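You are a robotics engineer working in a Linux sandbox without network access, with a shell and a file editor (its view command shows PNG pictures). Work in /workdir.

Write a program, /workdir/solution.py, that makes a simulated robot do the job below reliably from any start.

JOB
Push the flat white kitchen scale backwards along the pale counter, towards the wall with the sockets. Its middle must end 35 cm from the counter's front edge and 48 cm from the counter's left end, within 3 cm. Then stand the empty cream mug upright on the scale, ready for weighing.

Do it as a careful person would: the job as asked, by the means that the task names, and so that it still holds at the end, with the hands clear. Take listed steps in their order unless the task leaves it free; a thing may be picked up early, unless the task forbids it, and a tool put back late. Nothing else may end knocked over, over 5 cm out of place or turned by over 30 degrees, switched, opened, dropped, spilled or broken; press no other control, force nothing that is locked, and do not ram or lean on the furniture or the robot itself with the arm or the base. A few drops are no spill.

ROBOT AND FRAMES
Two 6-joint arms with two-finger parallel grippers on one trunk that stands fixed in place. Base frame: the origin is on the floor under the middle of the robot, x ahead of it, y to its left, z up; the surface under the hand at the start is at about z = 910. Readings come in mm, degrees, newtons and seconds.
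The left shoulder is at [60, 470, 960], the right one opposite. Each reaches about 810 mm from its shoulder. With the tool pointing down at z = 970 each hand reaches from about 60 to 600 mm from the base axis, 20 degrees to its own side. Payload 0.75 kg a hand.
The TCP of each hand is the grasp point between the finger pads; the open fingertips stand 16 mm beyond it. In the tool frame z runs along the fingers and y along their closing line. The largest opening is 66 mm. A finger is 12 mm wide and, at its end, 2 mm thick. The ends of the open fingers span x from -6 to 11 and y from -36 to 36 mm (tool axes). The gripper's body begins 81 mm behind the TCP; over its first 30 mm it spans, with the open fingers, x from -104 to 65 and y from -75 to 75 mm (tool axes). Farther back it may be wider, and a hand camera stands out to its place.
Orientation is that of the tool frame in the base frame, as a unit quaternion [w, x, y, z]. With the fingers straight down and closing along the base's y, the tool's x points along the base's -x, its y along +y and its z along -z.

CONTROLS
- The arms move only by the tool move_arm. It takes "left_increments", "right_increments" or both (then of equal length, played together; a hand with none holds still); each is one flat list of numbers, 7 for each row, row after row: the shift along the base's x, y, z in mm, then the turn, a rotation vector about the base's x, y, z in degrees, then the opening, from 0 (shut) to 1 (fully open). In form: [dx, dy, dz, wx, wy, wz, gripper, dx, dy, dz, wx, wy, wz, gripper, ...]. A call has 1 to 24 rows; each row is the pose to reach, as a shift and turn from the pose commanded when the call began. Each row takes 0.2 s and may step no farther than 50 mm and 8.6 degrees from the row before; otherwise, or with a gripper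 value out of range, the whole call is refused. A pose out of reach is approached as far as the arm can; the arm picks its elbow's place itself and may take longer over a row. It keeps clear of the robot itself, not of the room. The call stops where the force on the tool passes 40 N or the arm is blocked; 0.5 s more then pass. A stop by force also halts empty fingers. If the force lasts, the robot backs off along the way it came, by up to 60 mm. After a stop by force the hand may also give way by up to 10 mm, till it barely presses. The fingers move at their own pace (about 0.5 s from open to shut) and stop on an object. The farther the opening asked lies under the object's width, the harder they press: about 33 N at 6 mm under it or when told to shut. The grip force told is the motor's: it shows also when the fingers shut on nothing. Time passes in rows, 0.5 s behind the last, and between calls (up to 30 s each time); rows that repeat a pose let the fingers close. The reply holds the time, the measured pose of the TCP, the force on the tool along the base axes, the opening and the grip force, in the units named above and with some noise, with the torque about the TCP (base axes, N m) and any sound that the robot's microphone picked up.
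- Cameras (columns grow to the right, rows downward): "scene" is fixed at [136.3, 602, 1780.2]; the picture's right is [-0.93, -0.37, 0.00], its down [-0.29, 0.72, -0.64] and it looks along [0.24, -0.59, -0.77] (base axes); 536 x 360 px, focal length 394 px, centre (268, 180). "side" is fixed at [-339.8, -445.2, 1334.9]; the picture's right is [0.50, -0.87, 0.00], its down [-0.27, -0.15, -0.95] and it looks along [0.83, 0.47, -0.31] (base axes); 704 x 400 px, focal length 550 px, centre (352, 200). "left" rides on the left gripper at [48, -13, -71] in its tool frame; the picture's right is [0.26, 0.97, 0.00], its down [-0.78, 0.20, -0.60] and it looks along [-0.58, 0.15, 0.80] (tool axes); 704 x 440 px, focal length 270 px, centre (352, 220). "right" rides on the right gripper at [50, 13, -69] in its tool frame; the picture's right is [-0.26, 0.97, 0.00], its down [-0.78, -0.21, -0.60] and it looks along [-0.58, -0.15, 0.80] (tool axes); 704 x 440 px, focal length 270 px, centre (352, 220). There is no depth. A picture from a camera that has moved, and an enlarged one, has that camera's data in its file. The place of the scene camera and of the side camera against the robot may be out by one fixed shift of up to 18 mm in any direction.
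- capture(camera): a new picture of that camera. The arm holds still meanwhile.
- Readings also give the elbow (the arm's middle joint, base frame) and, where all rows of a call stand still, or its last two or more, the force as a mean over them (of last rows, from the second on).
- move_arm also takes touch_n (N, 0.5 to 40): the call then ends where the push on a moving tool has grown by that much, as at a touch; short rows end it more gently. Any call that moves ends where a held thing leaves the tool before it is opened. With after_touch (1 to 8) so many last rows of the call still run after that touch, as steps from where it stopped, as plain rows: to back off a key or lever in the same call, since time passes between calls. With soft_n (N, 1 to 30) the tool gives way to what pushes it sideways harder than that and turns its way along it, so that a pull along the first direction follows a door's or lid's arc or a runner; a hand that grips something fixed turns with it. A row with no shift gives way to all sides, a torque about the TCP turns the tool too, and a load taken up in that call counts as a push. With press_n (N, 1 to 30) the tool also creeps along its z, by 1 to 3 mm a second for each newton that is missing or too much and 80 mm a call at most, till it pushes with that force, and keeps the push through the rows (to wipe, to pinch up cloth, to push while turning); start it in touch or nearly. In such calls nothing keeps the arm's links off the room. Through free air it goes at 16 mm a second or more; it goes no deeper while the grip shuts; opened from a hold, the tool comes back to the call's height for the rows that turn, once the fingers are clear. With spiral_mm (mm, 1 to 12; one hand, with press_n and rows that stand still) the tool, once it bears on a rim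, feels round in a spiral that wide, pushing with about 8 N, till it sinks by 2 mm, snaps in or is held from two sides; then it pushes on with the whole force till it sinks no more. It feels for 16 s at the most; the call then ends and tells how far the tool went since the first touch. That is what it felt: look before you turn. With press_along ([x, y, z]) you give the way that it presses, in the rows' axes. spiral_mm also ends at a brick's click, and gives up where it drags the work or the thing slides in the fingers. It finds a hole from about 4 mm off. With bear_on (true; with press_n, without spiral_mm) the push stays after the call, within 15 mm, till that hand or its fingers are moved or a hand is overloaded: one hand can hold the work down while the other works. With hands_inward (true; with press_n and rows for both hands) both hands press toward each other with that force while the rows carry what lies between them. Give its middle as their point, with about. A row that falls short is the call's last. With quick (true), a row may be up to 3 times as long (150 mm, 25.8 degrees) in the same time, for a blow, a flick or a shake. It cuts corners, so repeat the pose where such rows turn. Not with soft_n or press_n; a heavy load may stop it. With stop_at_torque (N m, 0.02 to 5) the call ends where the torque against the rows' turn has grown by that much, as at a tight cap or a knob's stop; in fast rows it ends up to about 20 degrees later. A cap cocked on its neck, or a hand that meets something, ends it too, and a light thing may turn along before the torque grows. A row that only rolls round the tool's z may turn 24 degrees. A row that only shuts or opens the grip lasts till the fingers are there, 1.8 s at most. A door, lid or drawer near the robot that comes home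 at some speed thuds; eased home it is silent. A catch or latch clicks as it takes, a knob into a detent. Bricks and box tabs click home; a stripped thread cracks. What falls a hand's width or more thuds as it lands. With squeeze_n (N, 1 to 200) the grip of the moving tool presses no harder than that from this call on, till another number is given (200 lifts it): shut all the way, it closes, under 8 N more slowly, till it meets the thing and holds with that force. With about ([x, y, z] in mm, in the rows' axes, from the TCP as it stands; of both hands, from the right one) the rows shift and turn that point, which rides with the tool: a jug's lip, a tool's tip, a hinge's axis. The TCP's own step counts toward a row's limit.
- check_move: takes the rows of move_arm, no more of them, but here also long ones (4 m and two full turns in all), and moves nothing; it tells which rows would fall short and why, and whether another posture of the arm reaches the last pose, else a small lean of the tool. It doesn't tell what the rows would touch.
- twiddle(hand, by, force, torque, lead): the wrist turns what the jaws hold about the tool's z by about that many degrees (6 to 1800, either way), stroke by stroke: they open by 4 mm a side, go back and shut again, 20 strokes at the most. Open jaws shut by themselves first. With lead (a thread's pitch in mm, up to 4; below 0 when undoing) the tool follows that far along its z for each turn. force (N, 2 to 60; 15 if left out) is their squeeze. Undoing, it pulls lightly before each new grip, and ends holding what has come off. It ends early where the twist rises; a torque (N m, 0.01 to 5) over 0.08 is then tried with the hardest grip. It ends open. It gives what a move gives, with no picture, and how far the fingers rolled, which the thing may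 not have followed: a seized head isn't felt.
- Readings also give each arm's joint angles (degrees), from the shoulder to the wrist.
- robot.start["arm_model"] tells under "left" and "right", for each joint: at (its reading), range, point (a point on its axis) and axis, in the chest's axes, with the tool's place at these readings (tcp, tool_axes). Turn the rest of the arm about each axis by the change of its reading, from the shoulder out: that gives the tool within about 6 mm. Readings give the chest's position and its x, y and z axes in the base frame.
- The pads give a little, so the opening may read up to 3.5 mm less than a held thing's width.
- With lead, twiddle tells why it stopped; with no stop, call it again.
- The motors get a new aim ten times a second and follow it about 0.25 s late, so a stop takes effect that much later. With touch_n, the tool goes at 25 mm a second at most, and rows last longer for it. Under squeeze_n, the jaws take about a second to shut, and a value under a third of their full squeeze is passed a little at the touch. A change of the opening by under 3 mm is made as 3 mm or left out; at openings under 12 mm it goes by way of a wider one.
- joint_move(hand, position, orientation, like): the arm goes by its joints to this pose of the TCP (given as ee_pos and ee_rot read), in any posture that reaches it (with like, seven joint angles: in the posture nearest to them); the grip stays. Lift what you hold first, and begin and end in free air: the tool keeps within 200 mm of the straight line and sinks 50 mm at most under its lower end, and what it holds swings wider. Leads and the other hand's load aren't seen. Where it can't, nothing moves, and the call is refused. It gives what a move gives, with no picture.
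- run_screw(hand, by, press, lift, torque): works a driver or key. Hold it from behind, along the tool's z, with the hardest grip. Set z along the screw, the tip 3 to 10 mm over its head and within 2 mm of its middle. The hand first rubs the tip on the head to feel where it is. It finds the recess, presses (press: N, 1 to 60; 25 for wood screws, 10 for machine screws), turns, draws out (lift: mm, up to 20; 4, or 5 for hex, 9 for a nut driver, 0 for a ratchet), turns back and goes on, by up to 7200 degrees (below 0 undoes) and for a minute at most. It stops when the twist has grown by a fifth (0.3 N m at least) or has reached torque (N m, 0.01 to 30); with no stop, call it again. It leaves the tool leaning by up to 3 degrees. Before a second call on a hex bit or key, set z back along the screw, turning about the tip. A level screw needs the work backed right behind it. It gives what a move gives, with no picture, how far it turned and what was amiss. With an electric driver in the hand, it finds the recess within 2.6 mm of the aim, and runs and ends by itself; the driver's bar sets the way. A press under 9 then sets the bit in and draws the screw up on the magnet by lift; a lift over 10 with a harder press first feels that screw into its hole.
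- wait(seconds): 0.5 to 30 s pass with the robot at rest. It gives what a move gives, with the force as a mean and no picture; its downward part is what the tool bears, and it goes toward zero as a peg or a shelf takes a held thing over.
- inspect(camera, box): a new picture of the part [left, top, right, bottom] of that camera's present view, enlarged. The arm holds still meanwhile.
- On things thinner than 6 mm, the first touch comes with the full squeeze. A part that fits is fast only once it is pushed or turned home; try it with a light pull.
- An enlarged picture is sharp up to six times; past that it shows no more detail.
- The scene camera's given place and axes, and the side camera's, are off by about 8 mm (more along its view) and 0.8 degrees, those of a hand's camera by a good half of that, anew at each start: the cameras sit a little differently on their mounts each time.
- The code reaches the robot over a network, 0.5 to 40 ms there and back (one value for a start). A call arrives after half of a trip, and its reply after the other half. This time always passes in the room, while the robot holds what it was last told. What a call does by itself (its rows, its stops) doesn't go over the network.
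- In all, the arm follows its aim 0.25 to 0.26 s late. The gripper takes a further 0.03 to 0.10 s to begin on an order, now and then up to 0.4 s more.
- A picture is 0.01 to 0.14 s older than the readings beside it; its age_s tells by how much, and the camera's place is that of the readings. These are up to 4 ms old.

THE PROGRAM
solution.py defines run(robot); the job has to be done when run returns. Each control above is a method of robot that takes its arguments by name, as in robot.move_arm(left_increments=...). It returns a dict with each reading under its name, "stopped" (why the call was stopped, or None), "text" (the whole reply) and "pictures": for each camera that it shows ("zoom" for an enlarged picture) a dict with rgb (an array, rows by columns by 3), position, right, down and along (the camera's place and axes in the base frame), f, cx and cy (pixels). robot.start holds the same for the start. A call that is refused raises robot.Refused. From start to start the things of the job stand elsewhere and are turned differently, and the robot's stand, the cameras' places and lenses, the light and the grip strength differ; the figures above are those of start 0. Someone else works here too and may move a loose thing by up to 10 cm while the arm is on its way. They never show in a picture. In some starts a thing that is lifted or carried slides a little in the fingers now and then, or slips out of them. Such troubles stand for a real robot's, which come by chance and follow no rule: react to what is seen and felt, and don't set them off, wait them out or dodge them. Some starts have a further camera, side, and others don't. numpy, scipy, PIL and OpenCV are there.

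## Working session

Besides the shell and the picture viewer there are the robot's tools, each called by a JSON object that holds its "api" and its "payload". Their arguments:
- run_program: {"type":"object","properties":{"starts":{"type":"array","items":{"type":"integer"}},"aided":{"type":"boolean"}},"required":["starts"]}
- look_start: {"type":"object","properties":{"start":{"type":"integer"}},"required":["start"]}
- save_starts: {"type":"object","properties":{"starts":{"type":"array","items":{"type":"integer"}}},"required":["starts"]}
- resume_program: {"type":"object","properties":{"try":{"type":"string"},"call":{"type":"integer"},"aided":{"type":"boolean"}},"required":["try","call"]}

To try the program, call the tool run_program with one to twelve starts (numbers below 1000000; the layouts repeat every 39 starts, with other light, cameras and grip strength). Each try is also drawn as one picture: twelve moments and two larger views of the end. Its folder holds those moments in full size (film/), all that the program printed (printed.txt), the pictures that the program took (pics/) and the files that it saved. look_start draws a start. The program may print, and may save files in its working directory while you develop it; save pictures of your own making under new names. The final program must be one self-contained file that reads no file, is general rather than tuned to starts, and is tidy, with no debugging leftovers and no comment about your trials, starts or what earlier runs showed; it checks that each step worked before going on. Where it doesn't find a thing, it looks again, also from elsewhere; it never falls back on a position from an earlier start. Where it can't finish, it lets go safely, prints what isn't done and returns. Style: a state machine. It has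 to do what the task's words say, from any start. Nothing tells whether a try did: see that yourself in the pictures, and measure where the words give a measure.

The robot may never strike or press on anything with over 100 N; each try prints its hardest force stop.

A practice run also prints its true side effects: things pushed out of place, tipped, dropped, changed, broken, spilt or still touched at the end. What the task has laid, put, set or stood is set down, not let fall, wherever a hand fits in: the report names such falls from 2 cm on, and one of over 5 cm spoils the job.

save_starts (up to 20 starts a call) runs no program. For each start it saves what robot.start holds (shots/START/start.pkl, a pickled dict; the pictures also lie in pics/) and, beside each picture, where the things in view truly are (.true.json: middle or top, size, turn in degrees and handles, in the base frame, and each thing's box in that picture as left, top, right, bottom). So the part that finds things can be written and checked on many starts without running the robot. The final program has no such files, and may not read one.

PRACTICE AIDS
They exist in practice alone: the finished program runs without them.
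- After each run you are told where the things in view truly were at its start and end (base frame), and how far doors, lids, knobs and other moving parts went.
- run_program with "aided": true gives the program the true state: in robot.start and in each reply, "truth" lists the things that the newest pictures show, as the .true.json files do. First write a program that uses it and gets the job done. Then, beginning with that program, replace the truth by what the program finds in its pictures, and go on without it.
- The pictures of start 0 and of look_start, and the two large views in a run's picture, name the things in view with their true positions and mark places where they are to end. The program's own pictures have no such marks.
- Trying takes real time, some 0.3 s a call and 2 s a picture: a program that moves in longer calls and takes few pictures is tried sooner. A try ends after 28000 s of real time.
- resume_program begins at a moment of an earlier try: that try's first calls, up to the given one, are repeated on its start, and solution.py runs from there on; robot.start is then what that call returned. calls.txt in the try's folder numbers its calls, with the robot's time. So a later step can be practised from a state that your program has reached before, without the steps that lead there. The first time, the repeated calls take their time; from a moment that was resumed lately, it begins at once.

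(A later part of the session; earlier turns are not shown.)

```bash
cd /workdir && cat dev/p1*.py dev/p2*.py dev/p3*.py
```

```text
"""Pushes the kitchen scale to its place on the counter, then stands the cream mug on it.

Lengths are in mm and angles in radians, in the base frame unless a name says otherwise.
The arms' readings are a little off, so every contact is aimed from a close picture in which
the thing itself shows how the hand really stands.
"""
from collections import defaultdict
from contextlib import suppress
from dataclasses import dataclass, replace
from itertools import permutations, product

import cv2
import numpy as np
from scipy.optimize import least_squares
from scipy.spatial.transform import Rotation

rad = np.radians
UP = np.array([0.0, 0.0, 1.0])

COUNTER_Z = 910.0
# The front edge lies about here or somewhat farther off; pictures tell where.
COUNTER_FRONT = 275.0
LAMP_HEIGHT = 1400.0
FREE_AIR_X, FREE_AIR_Z = 520.0, COUNTER_Z + 145.0

# The front edge is rounded: its middle lies this far behind the outline that shows from above.
EDGE_ROUNDING = 8.0
GOAL_FROM_CORNER = np.array([350.0 + EDGE_ROUNDING, -480.0])
GOAL_TOLERANCE = 30.0

# The scale's own axes: x from the display to the logo, y to the left, origin in its middle.
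SCALE_HALF = np.array([110.0, 85.0])
SCALE_CORNER_RADIUS = 20.0
SCALE_Z = COUNTER_Z + 18.0
DISPLAY, DISPLAY_HALF = np.array([-86.0, 0.0]), np.array([12.0, 30.0])
BUTTON, BUTTON_RADIUS = np.array([-86.0, -55.0]), 8.8
LOGO, LOGO_HALF = np.array([92.0, 0.0]), np.array([3.0, 20.5])

MUG_RADIUS, MUG_WALL, MUG_HEIGHT, HANDLE_REACH = 39.0, 4.0, 95.0, 77.0
MUG_DEPTH = 89.0

# Corners of the open finger on the tool's +y side: back root, back tip, front tip, front root.
FINGER = np.array([[18.0, 63.0, -42.0], [8.4, 33.0, 16.0], [-2.0, 33.0, 16.0], [-23.0, 38.5, -42.0]])
FULL_OPENING = 66.0

# How far a hand's camera may be from its reading: in height, and tilted about x and y.
CAMERA_SLACK = np.array([6.0, rad(3), rad(3)])
# How far the places may differ that two postures give for one thing.
FRAME_SLACK = 16.0


# ---------------------------------------------------------------- geometry

def turn(axis, angle):
    """Rotation matrices about the x (0), y (1) or z (2) axis."""
    angle = np.asarray(angle, float)
    i, j = (axis + 1) % 3, (axis + 2) % 3
    m = np.zeros(angle.shape + (3, 3))
    m[..., axis, axis] = 1.0
    m[..., i, i] = m[..., j, j] = np.cos(angle)
    m[..., j, i], m[..., i, j] = np.sin(angle), -np.sin(angle)
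    return m


def rotation(vector):
    return Rotation.from_rotvec(vector).as_matrix()


def rotation_vector(matrix):
    return Rotation.from_matrix(matrix).as_rotvec()


def wrap(angle):
    return (angle + np.pi) % (2 * np.pi) - np.pi


def norm(v):
    return np.linalg.norm(v, axis=-1)


def unit(v):
    return v / np.maximum(norm(v), 1e-9)[..., None]


def direction(angle):
    return np.stack([np.cos(angle), np.sin(angle)], -1)


RING = direction(np.arange(48) * 2 * np.pi / 48)


def bearing(v):
    return np.arctan2(v[..., 1], v[..., 0])


def at_height(xy, z):
    xy = np.asarray(xy, float)
    return np.stack(np.broadcast_arrays(xy[..., 0], xy[..., 1], z), -1)


def grid(*axes):
    return np.stack(np.meshgrid(*axes, indexing="ij"), -1)


def span(half, step):
    count = int(round(half / step))
    return np.arange(-count, count + 1) * float(step)


@dataclass
class Place:
    """A position and a heading on the counter."""
    xy: np.ndarray
    yaw: float = 0.0

    def outward(self, local):
        return self.xy + np.asarray(local) @ turn(2, self.yaw)[:2, :2].T

    def inward(self, xy):
        return (np.asarray(xy) - self.xy) @ turn(2, self.yaw)[:2, :2]


@dataclass
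class Mug(Place):
    """A standing mug: its axis, the bearing of its handle (None if unknown) and its rim's height."""
    rim: float = COUNTER_Z + MUG_HEIGHT

    def distance(self, points):
        above = points[..., 2] - self.rim
        body = np.hypot(np.maximum(norm(points[..., :2] - self.xy) - MUG_RADIUS, 0), np.maximum(above, 0))
        return np.minimum(body, self.handle_distance(points))

    def handle_distance(self, points):
        if self.yaw is None:
            level = norm(points[..., :2] - self.xy) - HANDLE_REACH
        else:
            local = self.inward(points[..., :2])
            level = np.hypot(local[..., 0] - np.clip(local[..., 0], MUG_RADIUS, HANDLE_REACH - 6), local[..., 1]) - 6
        return np.hypot(np.maximum(level, 0), np.maximum(points[..., 2] - self.rim + 8, 0))


# ---------------------------------------------------------------- pictures

@dataclass
class View:
    """A picture with its camera. tone is the logarithm of the colours, which evens out the light;
    free is one where the picture may be used; pivot is the TCP, about which the camera's errors turn it."""
    tone: np.ndarray
    position: np.ndarray
    pivot: np.ndarray
    axes: np.ndarray
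    focal: float
    centre: np.ndarray
    free: np.ndarray

    @classmethod
    def of(cls, picture):
        tone = np.log(np.asarray(picture["rgb"], np.float32) + 10.0)
        axes = np.array([picture["right"], picture["down"], picture["along"]], float).T
        position = np.array(picture["position"], float)
        return cls(tone, position, position, rotation(rotation_vector(axes)), picture["f"],
                   np.array([picture["cx"], picture["cy"]]) - 0.5, np.ones(tone.shape[:2], np.float32))

    def corrected(self, shift, twist):
        turned, pivot = rotation(twist), self.pivot + shift
        position = pivot + turned @ (self.position - self.pivot)
        return replace(self, position=position, pivot=pivot, axes=turned @ self.axes)

    def project(self, points):
        local = (points - self.position) @ self.axes
        return self.centre + self.focal * local[..., :2] / np.maximum(local[..., 2:], 1e-3)

    def sees(self, points):
        return pick(self.free, self.project(points)) > 0.99

    def tones(self, points):
        return pick(self.tone, self.project(points))[self.sees(points)]

    def outline(self, points):
        return cv2.convexHull(np.clip(self.project(points.reshape(-1, 3)), -2e4, 2e4).astype(np.int32))

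    def without(self, points):
        """The view with what lies within these points left out."""
        return replace(self, free=cv2.fillConvexPoly(self.free.copy(), self.outline(points), 0))

    def pixel_size(self, point):
        return float((point - self.position) @ self.axes[:, 2]) / self.focal


def pick(image, pixels):
    """The image's values at these pixels, zero outside it."""
    flat = np.clip(pixels, -1e4, 1e4).reshape(-1, 2).astype(np.float32)
    rows = np.pad(flat, ((0, -len(flat) % 1024), (0, 0))).reshape(-1, 1024, 2)
    values = cv2.remap(image, rows, None, cv2.INTER_LINEAR)
    return values.reshape((-1,) + image.shape[2:])[:len(flat)].reshape(pixels.shape[:-1] + image.shape[2:])


def blur(image, sigma):
    return cv2.GaussianBlur(image, (0, 0), sigma)


def grey(tone):
    return tone.mean(-1)


def green(tone):
    return tone[..., 1] - (tone[..., 0] + tone[..., 2]) / 2


def yellow(tone):
    return (tone[..., 0] + tone[..., 1]) / 2 - tone[..., 2]


def peak_offset(before, peak, after):
    """Where a parabola through three samples peaks, from the middle one."""
    return np.clip(0.5 * (after - before) / np.maximum(2 * peak - before - after, 1e-9), -0.5, 0.5)


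def across(view, points, tangents):
    """Pixels of points on a contour and the contour's normals in the picture."""
    pixels = view.project(points)
    along = unit(view.project(points + 0.5 * tangents) - pixels)
    return pixels, np.stack([along[..., 1], -along[..., 0]], -1)


def steps(image, pixels, normals, width=1.0):
    return pick(image, pixels + width * normals) - pick(image, pixels - width * normals)


def nearest_edges(response, pixels, normals, reach):
    """Where the response peaks along each normal, within reach pixels, and how strongly."""
    offsets = span(reach + 0.5, 0.5)
    values = response(pixels[:, None] + offsets[:, None] * normals[:, None], normals[:, None])
    best = 1 + np.argmax((values * np.exp(-0.5 * (offsets / reach) ** 2))[:, 1:-1], 1)
    before, peak, after = (values[np.arange(len(best)), best + k] for k in (-1, 0, 1))
    return pixels + (offsets[best] + 0.5 * peak_offset(before, peak, after))[:, None] * normals, peak


def find_glare(view):
    """The lamp's mirror image, far under the counter, from the dazzling spot that it makes on it; or None."""
    cells = at_height(grid(COUNTER_FRONT + np.arange(0, 400, 4.0), view.position[1] + span(300, 4)), COUNTER_Z)
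    brightness = blur(pick(view.tone.min(-1), view.project(cells)) * view.sees(cells), 2.0)
    spot = cells[np.unravel_index(np.argmax(brightness), brightness.shape)]
    if brightness.max() < np.log(235) or brightness.max() < np.median(brightness[view.sees(cells)]) + 0.2:
        return None
    return spot + (spot - view.position) * LAMP_HEIGHT / (view.position[2] - COUNTER_Z)


def finger_contour():
    """Points and tangents on the fingers' outlines near their tips, the finger to their right."""
    points, tangents = [], []
    for side in (1, -1):
        root, back, front, toe = FINGER * [1, side, 1]
        for a, b, reach in ((back, root, 0.5), (front, back, 0.8), (front, toe, 0.4)):
            sense = -side if b is toe else side
            for share in np.linspace(0.2 if b is back else 0.04, reach, 9):
                points.append(a + share * (b - a))
                tangents.append(sense * unit(b - a))
    return np.array(points), np.array(tangents)


def mount_shift(view):
    """How far a hand's camera (a view in tool axes) is off its mount, from the open fingers; or None."""
    image = grey(blur(view.tone, 1.0))
    points, tangents = finger_contour()
    shifts = grid(span(14, 1.25), span(12, 1.25), span(16, 2)).reshape(-1, 3)
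    pixels, normals = across(view, points - shifts[:, None], tangents)
    score = np.minimum(steps(image, pixels, normals, 3.5), 0.6).mean(1)
    shift = shifts[np.argmax(score)]
    for reach in (4, 2):
        pixels, normals = across(view, points - shift, tangents)
        edges, strength = nearest_edges(lambda p, n: steps(image, p, n), pixels, normals, reach)
        weight = np.clip(strength / 0.3, 0, 1)
        fit = least_squares(lambda s: weight * ((view.project(points - s) - edges) * normals).sum(1),
                            shift, loss="cauchy")
        shift = fit.x
    agree = ((strength > 0.2) & (np.abs(fit.fun) < 1.5)).reshape(6, -1).mean(1)
    return shift if agree.min() > 0.5 and agree.mean() > 0.8 else None


# ---------------------------------------------------------------- finding the scale

def scale_outline(count=48, margin=0.0):
    ring = direction((np.arange(count) + 0.5) * 2 * np.pi / count)
    return np.sign(ring) * (SCALE_HALF - SCALE_CORNER_RADIUS) + (SCALE_CORNER_RADIUS + margin) * ring


def from_scale(scale, xy):
    return norm(np.maximum(np.abs(scale.inward(xy)) - SCALE_HALF, 0))


def scale_print(local, softness, digits_half=15.0):
    """How dark and how green the scale's top is at these points of it."""
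    def box(middle, half):
        return np.prod(1 / (1 + np.exp(np.clip((np.abs(local - middle) - half) / softness, -30, 30))), -1)

    def disc(middle, radius):
        return 1 / (1 + np.exp(np.clip((norm(local - middle) - radius) / softness, -30, 30)))

    display, digits = box(DISPLAY, DISPLAY_HALF), box(DISPLAY, [7.0, digits_half])
    dark = (0.35 * display + 0.4 * digits + 1.2 * disc(BUTTON, BUTTON_RADIUS) - 0.5 * disc(BUTTON, 3.5)
            + 0.35 * box(LOGO, LOGO_HALF))
    return dark.astype(np.float32), display.astype(np.float32)


def correlate(image, template):
    return cv2.matchTemplate(np.ascontiguousarray(image, np.float32), template, cv2.TM_CCOEFF_NORMED)


def scale_candidates(view, around, reach):
    """Likely places of the scale with their scores, by its green display with the dark button beside it."""
    step, middle = 2.5, DISPLAY + [0.0, -17.0]
    smooth = blur(view.tone, 0.7)
    cells = around + grid(span(reach[0], step), span(reach[1], step))
    pixels = view.project(at_height(cells, SCALE_Z))
    free = (pick(view.free, pixels) > 0.99).astype(np.float32)
    greenness = green(pick(smooth, pixels)) * free
    greenness = free * (blur(greenness, 3) / (blur(free, 3) + 1e-3) - blur(greenness, 16) / (blur(free, 16) + 1e-3))
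    peaks = np.argwhere((greenness == cv2.dilate(greenness, np.ones((15, 15)))) & (greenness > 0.005))
    dark, display = scale_print(middle + grid(span(17.5, step), span(55, step)), 1.0)
    window = middle + grid(span(17.5 + 10, step), span(55 + 25, step)) - DISPLAY
    yaws = rad(np.arange(-180, 180, 6))
    found = []
    for peak in sorted(map(tuple, peaks), key=lambda p: -greenness[p])[:25]:
        points = cells[peak] + np.einsum("kij,abj->kabi", turn(2, yaws)[:, :2, :2], window)
        tones = pick(smooth, view.project(at_height(points, SCALE_Z)))
        scores = np.array([correlate(-grey(t), dark) + correlate(green(t), display) for t in tones]) / 2
        k, i, j = np.unravel_index(np.argmax(scores), scores.shape)
        offset = (np.array([i, j]) - (np.array(scores.shape[1:]) - 1) / 2) * step
        found.append((scores[k, i, j], Place(Place(cells[peak], yaws[k]).outward(offset - DISPLAY), yaws[k])))
    return sorted(found, key=lambda f: -f[0])


# Marks on the scale's top: middle, height, half size of the patch round it, blur for matching.
SCALE_MARKS = {"left end": (DISPLAY + [0, 28], SCALE_Z, (17, 9), 1.0),
               "right end": (DISPLAY - [0, 26], SCALE_Z, (17, 7.5), 1.0),
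               "button": (BUTTON, SCALE_Z + 1.8, (13, 13), 1.0),
               "logo": (LOGO, SCALE_Z, (9, 30), 2.0)}


def mark_point(scale, name):
    return at_height(scale.outward(SCALE_MARKS[name][0]), SCALE_MARKS[name][1])


def match_mark(view, scale, name, reach, least=0.6):
    """The point at which one of the scale's marks shows, within reach mm of its expected place; or None."""
    middle, height, half, smoothing = SCALE_MARKS[name]
    step, size = 0.5, view.pixel_size(mark_point(scale, name))
    window = middle + grid(span(half[0] + reach, step), span(half[1] + reach, step))
    pixels = view.project(at_height(scale.outward(window), height))
    patch = middle + grid(span(half[0], step), span(half[1], step))
    image = blur(-grey(pick(view.tone, pixels)), smoothing)
    templates = [scale_print(patch, max(0.35, 0.55 * size), digits_half)[0] for digits_half in (15.0, 25.0)]
    scores = max((correlate(image, template) for template in templates), key=np.max)
    covered = (pick(view.free, pixels) < 0.99).astype(np.float32)
    scores[cv2.matchTemplate(covered, np.ones(patch.shape[:2], np.float32), cv2.TM_CCORR) > 0.5] = -1
    i, j = np.unravel_index(np.argmax(scores), scores.shape)
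    if not (0 < i < len(scores) - 1 and 0 < j < len(scores[0]) - 1 and scores[i, j] > least):
        return None
    cell = np.array([i + peak_offset(*scores[i - 1:i + 2, j]), j + peak_offset(*scores[i, j - 1:j + 2])])
    return at_height(scale.outward(middle + (cell - (np.array(scores.shape) - 1) / 2) * step), height)


def scale_drift(view, scale, reach):
    """How far the scale's button, or else its green display, lies from where it should.

    None if it isn't within reach of there; zero if the picture covers neither place."""
    button = match_mark(view, scale, "button", reach, 0.7)
    if button is not None:
        return (button - mark_point(scale, "button"))[:2]
    patch, offsets, window = (grid(span(x, 1), span(y, 1))
                              for x, y in (DISPLAY_HALF + 5, (reach, reach), DISPLAY_HALF + 5 + reach))
    pixels = view.project(at_height(scale.outward(DISPLAY + window), SCALE_Z))
    free = (pick(view.free, pixels) > 0.99).astype(np.float32)
    tint = green(pick(blur(view.tone, 1.0), pixels)) * free
    inside = (np.abs(patch) <= DISPLAY_HALF).all(-1).astype(np.float32)
    (within, covered), (around, rim) = ([cv2.matchTemplate(image, part, cv2.TM_CCORR) for image in (tint, free)]
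                                        for part in (inside, 1 - inside))
    if covered[reach, reach] < 0.55 * inside.sum():
        return None if view.sees(mark_point(scale, "button") + at_height(22 * RING, 0.0)).all() else np.zeros(2)
    score = within / np.maximum(covered, 0.5 * inside.sum()) - around / np.maximum(rim, 1)
    offset = offsets[np.unravel_index(np.argmax(score), score.shape)]
    return scale.outward(offset) - scale.xy if score.max() > 0.015 and np.abs(offset).max() < reach else None


def mark_errors(view, scale, marks):
    noise = 0.45 + 0.05 / abs(view.pixel_size(at_height(scale.xy, SCALE_Z)))
    return np.concatenate([view.project(mark_point(scale, name)) - pixel for name, pixel in marks.items()]) / noise


def looks_like_scale(view, scale):
    """Whether the display's place is green for its shade, as no shadow is, and the button's place dark."""
    parts = (DISPLAY + grid(span(9, 1.5), span(26, 2)), DISPLAY + grid([-18.0, 18.0, 24.0, 30.0], span(40, 4)),
             BUTTON + 6.5 * RING)
    display, beside, button = (view.tones(at_height(scale.outward(part), SCALE_Z)) for part in parts)
    if min(len(display), len(beside)) < 5:
        return False
    white = np.median(grey(beside))
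    shade = max(white - np.percentile(grey(display), 70), 0)
    return (np.median(green(display)) - np.median(green(beside)) > 0.012 + 0.05 * shade
            and (len(button) < 5 or white - np.median(grey(button)) > 0.3))


def fit_scale(view, scale, nod):
    """Refines the scale's place and the camera's height and tilt together, from a first guess of how the camera nods.

    Gives the fit's merit, the corrected view, the place and the pixels of the marks that were found; or None."""
    def unpack(p):
        return view.corrected(p[3] * UP, [p[4], p[5], 0.0]), Place(p[:2], p[2])

    twist = nod * unit(np.cross(UP, mark_point(scale, "button") - view.position))
    rays = (at_height(scale.outward([DISPLAY, BUTTON]), SCALE_Z) - view.position) @ rotation(twist).T
    eye = view.corrected(0.0, twist).position
    display, button = eye[:2] + rays[:, :2] * (SCALE_Z - eye[2]) / np.minimum(rays[:, 2:], -1.0)
    yaw = bearing(button - display) - bearing(BUTTON - DISPLAY)
    p = np.array([*Place(display, yaw).outward(-DISPLAY), wrap(yaw), 0.0, *twist[:2]])
    found = None
    for reaches in ((9, 9, 9, 0), (3, 3, 3, 45), (2, 2, 2, 3)):
        points = {name: match_mark(*unpack(p), name, reach) for name, reach in zip(SCALE_MARKS, reaches) if reach}
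        marks = {name: unpack(p)[0].project(point) for name, point in points.items() if point is not None}
        if len(marks) < 2:
            break
        fit = least_squares(lambda p: np.concatenate([mark_errors(*unpack(p), marks), p[3:] / CAMERA_SLACK]),
                            p, x_scale=[1, 1, 0.01, 1, 0.01, 0.01])
        p = fit.x
        if len(marks) > 2 and fit.cost < 9 and looks_like_scale(*unpack(p)):
            found = len(marks) + 0.5 * ("logo" in marks) - fit.cost / 5, *unpack(p), marks
    return found


def find_scale(view, around, reach):
    """The corrected view, the scale's place and its marks from the best fit in a hand's picture; or None."""
    places = [place for score, place in scale_candidates(view, around, reach)[:3] if score > 0.4]
    fits = []
    for place, nod in product(places, rad([0, 4, -4, 8, -8])):
        fits += filter(None, [fit_scale(view, place, nod)])
        if fits and fits[-1][0] > len(SCALE_MARKS):
            break
    return max(fits, key=lambda fit: fit[0])[1:] if fits else None
```

```bash
cd /workdir && cat dev/p4*.py dev/p5*.py
```

```text
# ---------------------------------------------------------------- finding the counter's corner

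def edge_contrast(smooth, pixels, normals):
    """The change of colour across a contour; soft shading counts for little."""
    return steps(smooth, pixels, normals, 1.6) - 0.15 * steps(smooth, pixels, normals, 6.0)


def edge_map(view, smooth, frame, xs, ys, axis):
    """For points of the counter's plane: how surely an edge along one of the frame's axes passes there,
    with plain counter inside it, and whether the point is in sight."""
    pixels, normals = across(view, at_height(frame.outward(grid(xs, ys)), COUNTER_Z), turn(2, frame.yaw)[:, axis])
    seen = (pick(view.free, pixels + 6 * normals) > 0.99) & (pick(view.free, pixels - 14 * normals) > 0.99)
    change, inside = (norm(cv2.blur(step * seen[..., None], (1, 5) if axis == 0 else (5, 1))) for step in
                      (edge_contrast(smooth, pixels, normals), steps(smooth, pixels - 9 * normals, normals, 4.5)))
    return np.clip((change - 0.025) / 0.05, 0, 1) * np.clip((0.2 - inside) / 0.1, 0, 1) * seen, seen


def share(sure, seen, axis, least):
    return sure.sum(axis) / np.maximum(seen.sum(axis), least)


def find_front(view, smooth, scale):
    """A point and the heading of the counter's front edge: the first long edge in front of the scale."""
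    xs, ys, yaws = np.arange(-500.0, -20.0, 2.0), np.arange(-150.0, 400.0, 5.0), rad(span(10, 0.5))
    lines = np.array([share(*edge_map(view, smooth, Place(scale.xy, yaw), xs, ys, 1), 1, 40) for yaw in yaws])
    strong = np.flatnonzero(lines.max(0) > max(0.6, 0.75 * lines.max()))
    if not len(strong):
        return None
    near = slice(max(strong[-1] - 9, 0), strong[-1] + 1)
    k, i = np.unravel_index(np.argmax(blur(lines, 1.0)[:, near]), lines[:, near].shape)
    return Place(Place(scale.xy, yaws[k]).outward([xs[near][i], 0.0]), yaws[k])


def find_corner(view, smooth, front, mugs):
    """Where the front edge ends, to the left of the mugs, and another edge runs back from it; or None."""
    ys = np.arange(150.0, 900.0, 2.0)
    sure, seen = edge_map(view, smooth, front, span(8, 2), ys, 1)
    runs, known = sure.max(0) * seen.all(0), seen.all(0)
    before = np.array([share(runs[max(j - 45, 0):j], known[max(j - 45, 0):j], 0, 20) for j in range(len(ys))])
    after = np.array([share(runs[j + 5:j + 85], known[j + 5:j + 85], 0, 25) for j in range(len(ys))])
    ends = share(*edge_map(view, smooth, front, np.arange(15.0, 200.0, 5.0), ys, 0), 0, 16)
    score = blur((ends + 0.5 * before - 0.5 * after)[None], 1.0)[0]
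    score[ys < max((front.inward(mug.xy)[1] + 15 for mug in mugs), default=0)] = 0
    return Place(front.outward([0.0, ys[np.argmax(score)]]), front.yaw) if score.max() > 0.85 else None


def measure_counter(read, view, scale, marks, mugs):
    """Fits the scale, the counter's two edges and the camera together; the robot faces the counter squarely.

    read is the view as it was taken, view the one corrected by the scale's marks.
    Gives the view, the scale, the corner and how many mm the scale's distance from it may be off; or None."""
    tilt = np.array([view.pivot[2] - read.pivot[2], *rotation_vector(view.axes @ read.axes.T)[:2]])
    view = view.without(at_height(scale.outward(scale_outline(margin=8)), [[COUNTER_Z], [SCALE_Z]]))
    for mug in mugs:
        view = view.without(mug_body(mug))
    smooth = blur(view.tone, 0.8)
    front = find_front(view, smooth, scale)
    corner = front and find_corner(view, smooth, front, mugs)
    if corner is None:
        return None
    local = np.concatenate([grid([0.0], -np.arange(15.0, 700.0, 8.0))[0],
                            grid(np.arange(20.0, 260.0, 5.0), [0.0])[:, 0]])
    on_front = local[:, 0] == 0
    tangents = np.where(on_front[:, None], [0.0, 1.0, 0.0], [1.0, 0.0, 0.0])

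    def unpack(p):
        return view.corrected(p[5] * UP, [p[6], p[7], 0.0]).corrected(0.0, p[8] * UP), Place(p[:2], p[2]), p[3:5]

    def errors(p):
        seen, place, xy = unpack(p)
        misses = weight * ((seen.project(at_height(xy + local, COUNTER_Z)) - edges) * normals).sum(1)
        off_reading = (p[5:8] + tilt) / CAMERA_SLACK
        return np.concatenate([0.5 * np.arctan(misses), mark_errors(seen, place, marks), off_reading])

    squared = Place(view.pivot[:2], corner.yaw)
    p = np.array([*squared.xy + squared.inward(scale.xy), scale.yaw - corner.yaw,
                  *squared.xy + squared.inward(corner.xy), 0.0, 0.0, 0.0, -corner.yaw])
    for reach in (4, 2):
        pixels, normals = across(unpack(p)[0], at_height(p[3:5] + local, COUNTER_Z), tangents)
        edges, strength = nearest_edges(lambda q, n: norm(edge_contrast(smooth, q, n)), pixels, normals, reach)
        free = pick(view.free, pixels + 5 * normals) * pick(view.free, pixels - 5 * normals) > 0.99
        weight = np.clip((strength - 0.03) / 0.06, 0, 1) * free
        fit = least_squares(errors, p, x_scale=[1, 1, 0.01, 1, 1, 1, 0.01, 0.01, 0.01])
        p = fit.x
    good = (weight > 0.3) & (np.abs(fit.fun[:len(local)]) < 0.4)
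    if any(good[part].sum() < max(least, 0.5 * free[part].sum()) for part, least in ((on_front, 20), (~on_front, 10))):
        return None
    spread = np.linalg.inv(fit.jac.T @ fit.jac)
    doubt = np.sqrt(np.trace(spread[:2, :2] + spread[3:5, 3:5] - 2 * spread[:2, 3:5]))
    seen, place, xy = unpack(p)
    return replace(seen, free=read.free), place, xy, doubt


# ---------------------------------------------------------------- finding the mugs

def rim_candidates(view, around, reach, height):
    """Middles of circles as wide as a mug's rim at this height, the roundest first."""
    step = 1.5
    cells = around + grid(span(reach[0] + 45, step), span(reach[1] + 45, step))
    pixels = view.project(at_height(cells, height))
    free = cv2.erode((pick(view.free, pixels) > 0.99).astype(np.float32), np.ones((5, 5)))
    dx, dy = np.gradient(blur(pick(view.tone, pixels), 1.0), axis=(0, 1))
    weight = free / ((dx ** 2 + dy ** 2).sum(-1) + 0.02 ** 2)
    offsets = grid(span(45, step), span(45, step))
    band = np.exp(-0.5 * ((norm(offsets) - MUG_RADIUS + MUG_WALL / 2) / 2.5) ** 2)
    band, twice = band / band.sum(), 2 * bearing(offsets)
    score = (cv2.filter2D((dx ** 2 - dy ** 2).sum(-1) * weight, -1, band * np.cos(twice))
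             + cv2.filter2D((2 * dx * dy).sum(-1) * weight, -1, band * np.sin(twice)))
    score /= np.maximum(cv2.filter2D(free, -1, band), 0.6)
    peaks = np.argwhere((score == cv2.dilate(score, np.ones((15, 15)))) & (score > 0.15))
    return sorted(((score[tuple(p)], cells[tuple(p)]) for p in peaks), key=lambda c: -c[0])[:8]


def mug_body(mug):
    return at_height(mug.xy + (MUG_RADIUS + 2) * RING, [[mug.rim], [mug.rim - MUG_HEIGHT]])


def counter_tones(view, mug):
    points = at_height(mug.xy + np.concatenate([r * RING for r in (55, 80, 105, 130, 155)]), COUNTER_Z)
    return view.without(mug_body(mug)).tones(points[points[:, 0] > COUNTER_FRONT + 15])


def mug_kind(view, mug):
    """Tells "cream" from "other" mugs by their colours against the counter's; None if it is no mug."""
    around = counter_tones(view, mug)
    inside = view.tones(at_height(mug.xy + np.concatenate([r * RING for r in (24, 28, 32)]), mug.rim))
    outside = view.tones(at_height(mug.xy + MUG_RADIUS * RING, [[mug.rim - 4], [mug.rim - 25], [mug.rim - 50]]))
    if min(len(around), len(inside), len(outside)) < 20:
        return None
    if np.median(grey(inside)) > np.median(grey(around)) - 0.25:
        return None
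    yellower, greener = (np.percentile(tint(inside), 25) - np.median(tint(around)) for tint in (yellow, green))
    if greener > 0.02 and (yellower > 0.065 or mug.rim > COUNTER_Z + MUG_HEIGHT):
        return "cream"
    bluer = np.median(yellow(around)) - np.percentile(yellow(outside), 8)
    return "other" if greener < -0.02 and yellower > -0.08 and bluer > 0.13 else None


def find_handle(view, mug, sign):
    """The bearing of a handle that is more (sign 1) or less (-1) yellow than what lies beside it; or None."""
    angles = rad(np.arange(0, 360, 3))
    arc = np.array([[48, 12], [54, 13], [60, 16], [66, 23], [70, 33], [71, 45]])
    local = arc[:, None, :1] * [1, 0] + np.array([0, 13, -13])[:, None] * [0, 1]
    points = at_height(mug.xy + np.einsum("kij,abj->kabi", turn(2, angles)[:, :2, :2], local), mug.rim - arc[:, 1:])
    tint = sign * pick(yellow(blur(view.tone, 1.0)), view.project(points))
    seen = view.without(mug_body(mug)).sees(points).all(-1)
    ridge = tint[..., 0] - (tint[..., 1:].max(-1) + tint[..., 1:].mean(-1)) / 2
    score = share(np.clip(ridge, -0.2, 0.2) * seen, seen, 1, 4)
    score = blur(np.tile(score, 3)[None], 1.5)[0, len(angles):-len(angles)]
    best = np.argmax(score)
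    elsewhere = np.abs(wrap(angles - angles[best])) > rad(25)
    clear = score[best] > max(0.03, 2.2 * score[elsewhere].max()) and (seen.sum(1) >= 3).mean() > 0.6
    return wrap(angles[best]) if clear else None


def mug_contour(eye, mug):
    """Points and tangents of the edges that a mug shows to an eye, and which of them lie inside it.

    The tangents run so that the mug's middle is on the same side of all of them."""
    radial, tangents = at_height(RING, 0.0), at_height(RING @ [[0, -1], [1, 0]], 0.0)
    lip = at_height(mug.xy, mug.rim - MUG_WALL / 2) + (MUG_RADIUS - MUG_WALL / 2) * radial
    near_side = ((eye - lip) * radial).sum(1) > 0
    lip = lip + np.where(near_side, -1, 1)[:, None] * MUG_WALL / 2 * unit(np.cross(eye - lip, tangents))
    floor = at_height(mug.xy + (MUG_RADIUS - MUG_WALL) * RING, mug.rim - MUG_DEPTH)
    crossing = floor + (eye - floor) * MUG_DEPTH / (eye[2] - floor[0, 2])
    in_sight = norm(crossing[:, :2] - mug.xy) < MUG_RADIUS - 2.5 * MUG_WALL
    parts = [(lip, tangents, near_side), (floor[in_sight], tangents[in_sight], np.ones(in_sight.sum(), bool))]
    offset = eye[:2] - mug.xy
    if norm(offset) > 2 * MUG_RADIUS:
        for side in (1, -1):
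            flank = mug.xy + MUG_RADIUS * direction(bearing(offset) + side * np.arccos(MUG_RADIUS / norm(offset)))
            points = at_height(flank, mug.rim - np.arange(10.0, 80.0, 7.0))
            parts.append((points, np.tile(-side * UP, (len(points), 1)), np.zeros(len(points), bool)))
    return map(np.concatenate, zip(*parts))


def fit_mug(view, mug):
    """Refines a mug's place and the camera's height and tilt together. Gives view and mug, or None."""
    def unpack(p):
        return view.corrected(p[2] * UP, [p[3], p[4], 0.0]), replace(mug, xy=p[:2])

    def response(pixels, normals):
        return np.where(inner[:, None], 0.5 * steps(grey(smooth), pixels, normals, 1.2),
                        -steps(creaminess, pixels, normals, 1.2))

    def errors(p):
        misses = ((unpack(p)[0].project(points + at_height(p[:2] - now.xy, 0.0)) - edges) * normals).sum(1)
        return np.concatenate([np.arctan(weight * misses / (0.6 + 0.4 / size)), p[2:] / CAMERA_SLACK])

    size = view.pixel_size(at_height(mug.xy, mug.rim))
    smooth = blur(view.tone, max(0.8, 0.6 / size))
    creaminess = np.tanh((yellow(smooth) - np.median(yellow(counter_tones(view, mug))) - 0.06) / 0.06) * 0.06
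    p = np.array([*mug.xy, 0.0, 0.0, 0.0])
    for reach in (6.0, 4.0, 2.0):
        seen, now = unpack(p)
        points, tangents, inner = mug_contour(seen.position, now)
        pixels, normals = across(seen, points, tangents)
        edges, strength = nearest_edges(response, pixels, normals, max(reach / size, 2.0))
        free = pick(view.free, pixels + 3 * normals) * pick(view.free, pixels - 3 * normals) > 0.99
        weight = np.clip(strength / 0.04, 0, 1) * free
        fit = least_squares(errors, p, x_scale=[1, 1, 1, 0.01, 0.01])
        p = fit.x
    good = ((weight > 0.4) & (np.abs(fit.fun[:len(weight)]) < 0.7))[:len(RING)]
    return unpack(p) if good.sum() > max(18, 0.6 * free[:len(RING)].sum()) else None


def mug_droop(view, mug):
    """How much lower than it should a held mug hangs, from its near lip, which shows light against the shade inside."""
    near = RING[((view.position[:2] - mug.xy - MUG_RADIUS * RING) * RING).sum(1) > 0]
    drops = np.arange(-6.0, 21.0, 0.5)
    lips = at_height(mug.xy + (MUG_RADIUS - MUG_WALL / 2) * near, mug.rim - drops[:, None])
    outside, inside = (pick(grey(blur(view.tone, 1.5)), view.project(lips + offset * UP)) for offset in (-1.5, 1.5))
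    seen = view.sees(lips + 3 * UP)
    score = blur(share(np.clip(outside - inside, -0.25, 0.25) * seen, seen, 1, 5)[None], 2.0)[0]
    return drops[np.argmax(score)] if score.max() > 0.06 else 0.0


def find_mugs(view, scale, around, reach):
    """Pairs of kind and mug: those that stand on the counter, the clearest first, then one on the scale."""
    found = []
    for base, middle, extent in ((COUNTER_Z, around, reach), (SCALE_Z, scale.xy, (110, 110))):
        for score, xy in rim_candidates(view, middle, extent, base + MUG_HEIGHT):
            mug = Mug(xy, None, base + MUG_HEIGHT)
            stands = from_scale(scale, xy) > 0 if base == COUNTER_Z else from_scale(scale, xy) < 1.5 * FRAME_SLACK
            kind = mug_kind(view, mug) if score > 0.5 and stands else None
            if kind and all(norm(mug.xy - other.xy) > 1.7 * MUG_RADIUS for _, other in found):
                found.append((kind, replace(mug, yaw=find_handle(view, mug, 1 if kind == "cream" else -1))))
    return found


def find_litter(view, scale, mugs, front):
    """Points of the small dark things that lie round the scale. Stains are brown and hardly show in the red."""
    view = view.without(at_height(scale.outward(scale_outline(margin=14)), [[COUNTER_Z], [SCALE_Z]]))
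    for mug in mugs:
        view = view.without(at_height(mug.xy + (HANDLE_REACH + 10) * RING, [[mug.rim], [COUNTER_Z]]))
    cells = at_height(scale.outward(grid(span(190, 2), span(190, 2))), COUNTER_Z + 5)
    seen = view.sees(cells) & (cells[..., 0] > front + 35)
    red = pick(blur(view.tone[..., 0], 0.7), view.project(cells)) * seen
    return cells[seen & (cv2.morphologyEx(red, cv2.MORPH_BLACKHAT, np.ones((23, 23))) > 0.38)][::3, :2]
```

```bash
cd /workdir && cat dev/p6*.py
```

```text
# ---------------------------------------------------------------- the arms

def tool_axes(heading, tilt):
    """Fingers closing level, pointing along the heading and leaning by tilt from straight down."""
    return turn(2, heading) @ turn(1, np.pi - np.asarray(tilt, float))


def box_edges(low, high, spacing=14.0):
    corners = grid(*zip(low, high)).reshape(-1, 3)
    edges = [np.linspace(a, b, 2 + int(norm(b - a) / spacing))
             for a in corners for b in corners if (a < b).sum() == 1 and (a <= b).all()]
    return np.unique(np.concatenate(edges), axis=0)


def finger_points(opening):
    tip, root = box_edges([-2, 0, 16], [9, 2, 17]), box_edges([-25, 6, -43], [29, 29, -42], 60)
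    points = np.concatenate([np.linspace(tip, root, 5).reshape(-1, 3), box_edges([-20, 7, -76], [20, 29, -60], 60)])
    points = points + [0, opening / 2, 0]
    return np.concatenate([points, points * [1, -1, 1]])


def body_points(camera):
    """Points on the gripper's housing, its camera, its motor and the wrist."""
    return np.concatenate([box_edges([-20, -76, -100], [22, 76, -78], 20),
                           box_edges(camera - 12, camera + 12, 30),
                           box_edges([-104, -22, -135], [-30, 22, -92], 40),
                           box_edges([-30, -30, -215], [30, 30, -130], 90)])


def placed(points, position, axes):
    """Points given in tool axes, for each of the tool's poses."""
    return np.asarray(position)[..., None, :] + points @ np.swapaxes(axes, -1, -2)


def between(first, last, step):
    """Poses on the straight way from one pose to another, at most step mm and step / 6 degrees apart."""
    shift, twist = last[0] - first[0], rotation_vector(last[1] @ first[1].T)
    count = int(np.ceil(max(norm(shift) / step, norm(twist) / rad(step / 6), 1)))
    return [(first[0] + k / count * shift, rotation(k / count * twist) @ first[1]) for k in range(1, count + 1)]


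class Arm:
    """One arm's geometry and state. Joints: waist, shoulder, elbow, forearm roll, wrist pitch, wrist roll.

    Its joints are those of the motors. Its poses are the true ones as far as they are known:
    the readings, shifted and twisted by what pictures and touches have shown."""

    def __init__(self, name, start):
        model = start["arm_model"][name]
        points = np.array(model["point"]) + start["chest position"]
        upper = points[3] - points[1]
        self.name, self.side = name, 1 if name == "left" else -1
        self.shoulder = points[1]
        self.upper, self.fore = norm(upper), norm(points[5] - points[3])
        self.hand = norm(np.array(model["tcp"]) - model["point"][5])
        self.crank = np.arccos(upper[2] / self.upper) * np.sign(upper[0]) - rad(model["at"][1])
        self.limits = rad(np.delete(model["range"], 2, 0))
        self.limits[4, 0] = rad(10)
        self.shift, self.twist = np.zeros(3), np.eye(3)
        self.lag, self.sag = np.zeros((2, 6))
        self.opening, self.calibrated, self.halted = FULL_OPENING, False, False
        self.read(start)
        self.aim, self.heading_for = self.reading, self.joints
        camera = View.of(start["pictures"][name])
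        self.camera = replace(camera, position=(camera.position - self.position) @ self.axes,
                              axes=self.axes.T @ camera.axes)
        self.body = body_points(self.camera.position)
        self.view(start["pictures"][name])

    def read(self, reply):
        w, x, y, z = reply[self.name + "_ee_rot"]
        self.reading = np.array(reply[self.name + "_ee_pos"], float), Rotation.from_quat([x, y, z, w]).as_matrix()
        self.width, self.force = reply[self.name + "_width"], reply[self.name + "_force"]
        self.position, self.axes = self.as_true(*self.reading)
        self.joints = self.solve(self.position, self.axes)[0]

    def as_true(self, position, axes):
        return position + self.shift, self.twist @ axes

    def as_read(self, position, axes):
        return position - self.shift, self.twist.T @ axes

    def view(self, picture):
        """A picture of this hand's camera, placed by the arm's pose. The first good one sets the camera's mount."""
        camera = replace(self.camera, tone=View.of(picture).tone)
        shift = None if self.calibrated or self.width < FULL_OPENING - 2 else mount_shift(camera)
        if shift is not None:
            self.camera, self.calibrated = replace(camera, position=camera.position + shift), True
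        return replace(camera, position=self.position + self.axes @ self.camera.position, axes=self.axes @ camera.axes,
                       pivot=self.position, free=self.free_picture(self.width, 3 if self.calibrated else 20))

    def trust(self, view):
        """Takes the hand's true pose from a view of the present pose that was corrected by what it shows."""
        axes = view.axes @ self.camera.axes.T
        self.correct(view.position - axes @ self.camera.position, axes)

    def correct(self, position, axes):
        self.position, self.axes = position, axes
        self.shift, self.twist = position - self.reading[0], axes @ self.reading[1].T

    def distrust(self):
        """Goes back to the bare readings, as what was learnt holds only for postures like the one it was learnt in."""
        self.correct(*self.reading)

    def holds(self):
        return self.opening == 0 and 1.5 < self.width < 3 * MUG_WALL

    def hull(self, opening=FULL_OPENING):
        return np.concatenate([finger_points(opening), self.body])

    def wrist(self, position, axes):
        position, axes = self.as_read(position, axes)
        return position - self.hand * axes[..., 2]

    def arm_joints(self, wrist):
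        """The first three joints for a place of the wrist, and the reach left over there."""
        d = wrist - self.shoulder
        full = self.upper + self.fore
        length = np.clip(norm(d), 60.0, full - 0.1)
        inner = np.arccos((self.upper ** 2 + length ** 2 - self.fore ** 2) / (2 * self.upper * length))
        bend = np.arccos((length ** 2 - self.upper ** 2 - self.fore ** 2) / (2 * self.upper * self.fore))
        lean = np.arctan2(norm(d[..., :2]), d[..., 2]) - inner
        return np.stack([bearing(d), lean - self.crank, bend + self.crank], -1), full - norm(d)

    def solve(self, position, axes):
        """Joints for tool poses, and the room they leave: mm of reach or degrees to a joint's end."""
        first, spare = self.arm_joints(self.wrist(position, axes))
        m = np.swapaxes(turn(2, first[..., 0]) @ turn(1, first[..., 1] + first[..., 2]), -1, -2) @ self.twist.T @ axes
        last = np.stack([np.arctan2(m[..., 1, 2], m[..., 0, 2]), np.arccos(np.clip(m[..., 2, 2], -1, 1)),
                         np.arctan2(m[..., 2, 1], -m[..., 2, 0])], -1)
        joints = np.concatenate([first, last], -1)
        ends = np.degrees(np.minimum(joints - self.limits[:, 0], self.limits[:, 1] - joints).min(-1))
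        return joints, np.minimum(spare, 3 * ends)

    def pose(self, joints):
        q = np.moveaxis(joints, -1, 0)
        waist = turn(2, q[0])
        fore = waist @ turn(1, q[1] + q[2])
        axes = fore @ turn(2, q[3]) @ turn(1, q[4]) @ turn(2, q[5])
        elbow = self.shoulder + self.upper * (waist @ turn(1, q[1] + self.crank))[..., 2]
        return self.as_true(elbow + self.fore * fore[..., 2] + self.hand * axes[..., 2], axes)

    def line(self, position, axes, step=25.0):
        """Joints along a straight way to a pose."""
        return np.array([self.solve(*pose)[0] for pose in between(self.pose(self.heading_for), (position, axes), step)])

    def swing(self, position, axes):
        """Joints along a way to a pose on which the hand stays in the free air over the counter's front."""
        share = np.linspace(0, 1, 200)[:, None]
        wrist = (1 - share) * self.wrist(self.position, self.axes) + share * self.wrist(position, axes)
        joints = self.joints + share * (self.solve(position, axes)[0] - self.joints)
        joints[:, :3] = self.arm_joints(wrist)[0]
        hull = placed(self.hull(), *self.pose(joints))
        too_low, too_far = FREE_AIR_Z - hull[..., 2].min(1), hull[..., 0].max(1) - FREE_AIR_X
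        for axis, sense, excess in ((2, 1, too_low), (0, -1, too_far)):
            allowed = (1 - share[:, 0]) * max(excess[0], 0) + share[:, 0] * max(excess[-1], 0)
            wrist[:, axis] += sense * np.maximum(excess - allowed, 0)
        joints[:, :3] = self.arm_joints(wrist)[0]
        places, turns = self.pose(joints)
        effort = np.maximum(norm(np.diff(places, axis=0)) / 36,
                            norm(rotation_vector(turns[1:] @ turns[:-1].swapaxes(1, 2))) / rad(6))
        effort = np.concatenate([[0], np.cumsum(effort + 1e-9)])
        count = int(np.ceil(effort[-1])) + 1
        marks = np.minimum(np.arange(1, count + 1) - 0.5, count - 1) / (count - 1) * effort[-1]
        return np.stack([np.interp(marks, effort, column) for column in joints.T], -1)

    def play(self, joints):
        """By how much friction holds each joint back; in the shoulder it grows with the arm's stretch."""
        stretch = self.upper * np.sin(joints[1] + self.crank) + self.fore * np.sin(joints[1] + joints[2])
        return rad([0.2, np.interp(stretch, [150, 560], [0.55, 1.2]), 0.55, 0.15, 0.2, 0.15])

    def aims(self, path):
        """The poses to command for a path, each joint led by its sag and by the play that friction leaves."""
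        aims = [self.aim]
        for joints in path:
            self.lag = np.clip(self.lag + 8 * (joints - self.heading_for), -self.play(joints), self.play(joints))
            aims += between(aims[-1], self.as_read(*self.pose(joints + self.lag + self.sag)), 48.0)
            self.heading_for = joints
        return aims[1:]

    def rows(self, aims):
        """The flat rows of one move_arm call."""
        (origin, origin_axes), self.aim = self.aim, aims[-1]
        return [float(number) for position, axes in aims for number in
                (*(position - origin), *np.degrees(rotation_vector(axes @ origin_axes.T)), self.opening / FULL_OPENING)]

    def learn_sag(self):
        """Takes what the arm stands off its command now as the lead that it needs from here on.

        After a stop it is the command that is in doubt, not the sag."""
        if self.halted:
            self.aim = self.as_read(*self.pose(self.joints + self.lag + self.sag))
        self.sag = self.solve(*self.as_true(*self.aim))[0] - self.joints - self.lag
        self.heading_for, self.halted = self.joints, False

    def halt(self):
        """After a stop the robot holds the arm about where it stands."""
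        self.aim, self.heading_for, self.halted = self.reading, self.joints, True

    def free_picture(self, opening, slack):
        """One where the camera's picture isn't covered by the fingers."""
        free = np.ones(self.camera.free.shape, np.uint8)
        for side in (1, -1):
            finger = FINGER + [0, (opening - FULL_OPENING) / 2, 0]
            root = finger[[0, 0, 3, 3]] + [[4, 0, -4], [0, 0, -25], [-2, 0, -6], [5, 0, -50]]
            cv2.fillConvexPoly(free, self.camera.outline(np.concatenate([finger, root]) * [1, side, 1]), 0)
        return cv2.erode(free, np.ones((2 * slack + 1,) * 2, np.uint8)).astype(np.float32)

    def margins(self, positions, axes, points):
        """By how many degrees these points would lie clear of the fingers and the picture's border, for each pose."""
        camera = self.camera
        free = np.pad(self.free_picture(self.width, 0)[1:-1, 1:-1], 1).astype(np.uint8)
        pixels = camera.project((points - positions[:, None]) @ axes)
        stretch = (1 + (norm(pixels - camera.centre) / camera.focal) ** 2) ** 0.8
        return np.degrees(pick(cv2.distanceTransform(free, cv2.DIST_L2, 3), pixels) / camera.focal / stretch)

    def easy(self, positions, axes):
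        """Those of the poses that the arm takes with ease."""
        joints, spare = self.solve(positions, axes)
        keep = (spare > 15) & (np.abs(joints[:, 3]) < rad(100)) & (np.abs(joints[:, 5]) < rad(160))
        return positions[keep], axes[keep]

    def lookouts(self, target, low, high, count=200000):
        """Poses with the camera in a box, looking more or less at the target."""
        random = np.random.default_rng(0)
        eyes = random.uniform(low, high, (count, 3))
        along = unit(unit(target - eyes) + random.normal(0, 0.25, (count, 3)))
        right = unit(np.cross(along, at_height(direction(random.uniform(-np.pi, np.pi, count)), 0.0)))
        axes = np.stack([right, np.cross(along, right), along], -1) @ self.camera.axes.T
        return self.easy(eyes - axes @ self.camera.position, axes)

    def poses_over(self, position, axes, low, high, count=20000):
        """Poses over a given one by low to high mm, turned only a little against it."""
        random = np.random.default_rng(0)
        return self.easy(position + random.uniform([-120, -120, low], [120, 120, high], (count, 3)),
                         rotation(random.normal(0, rad(9), (count, 3))) @ axes)
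```

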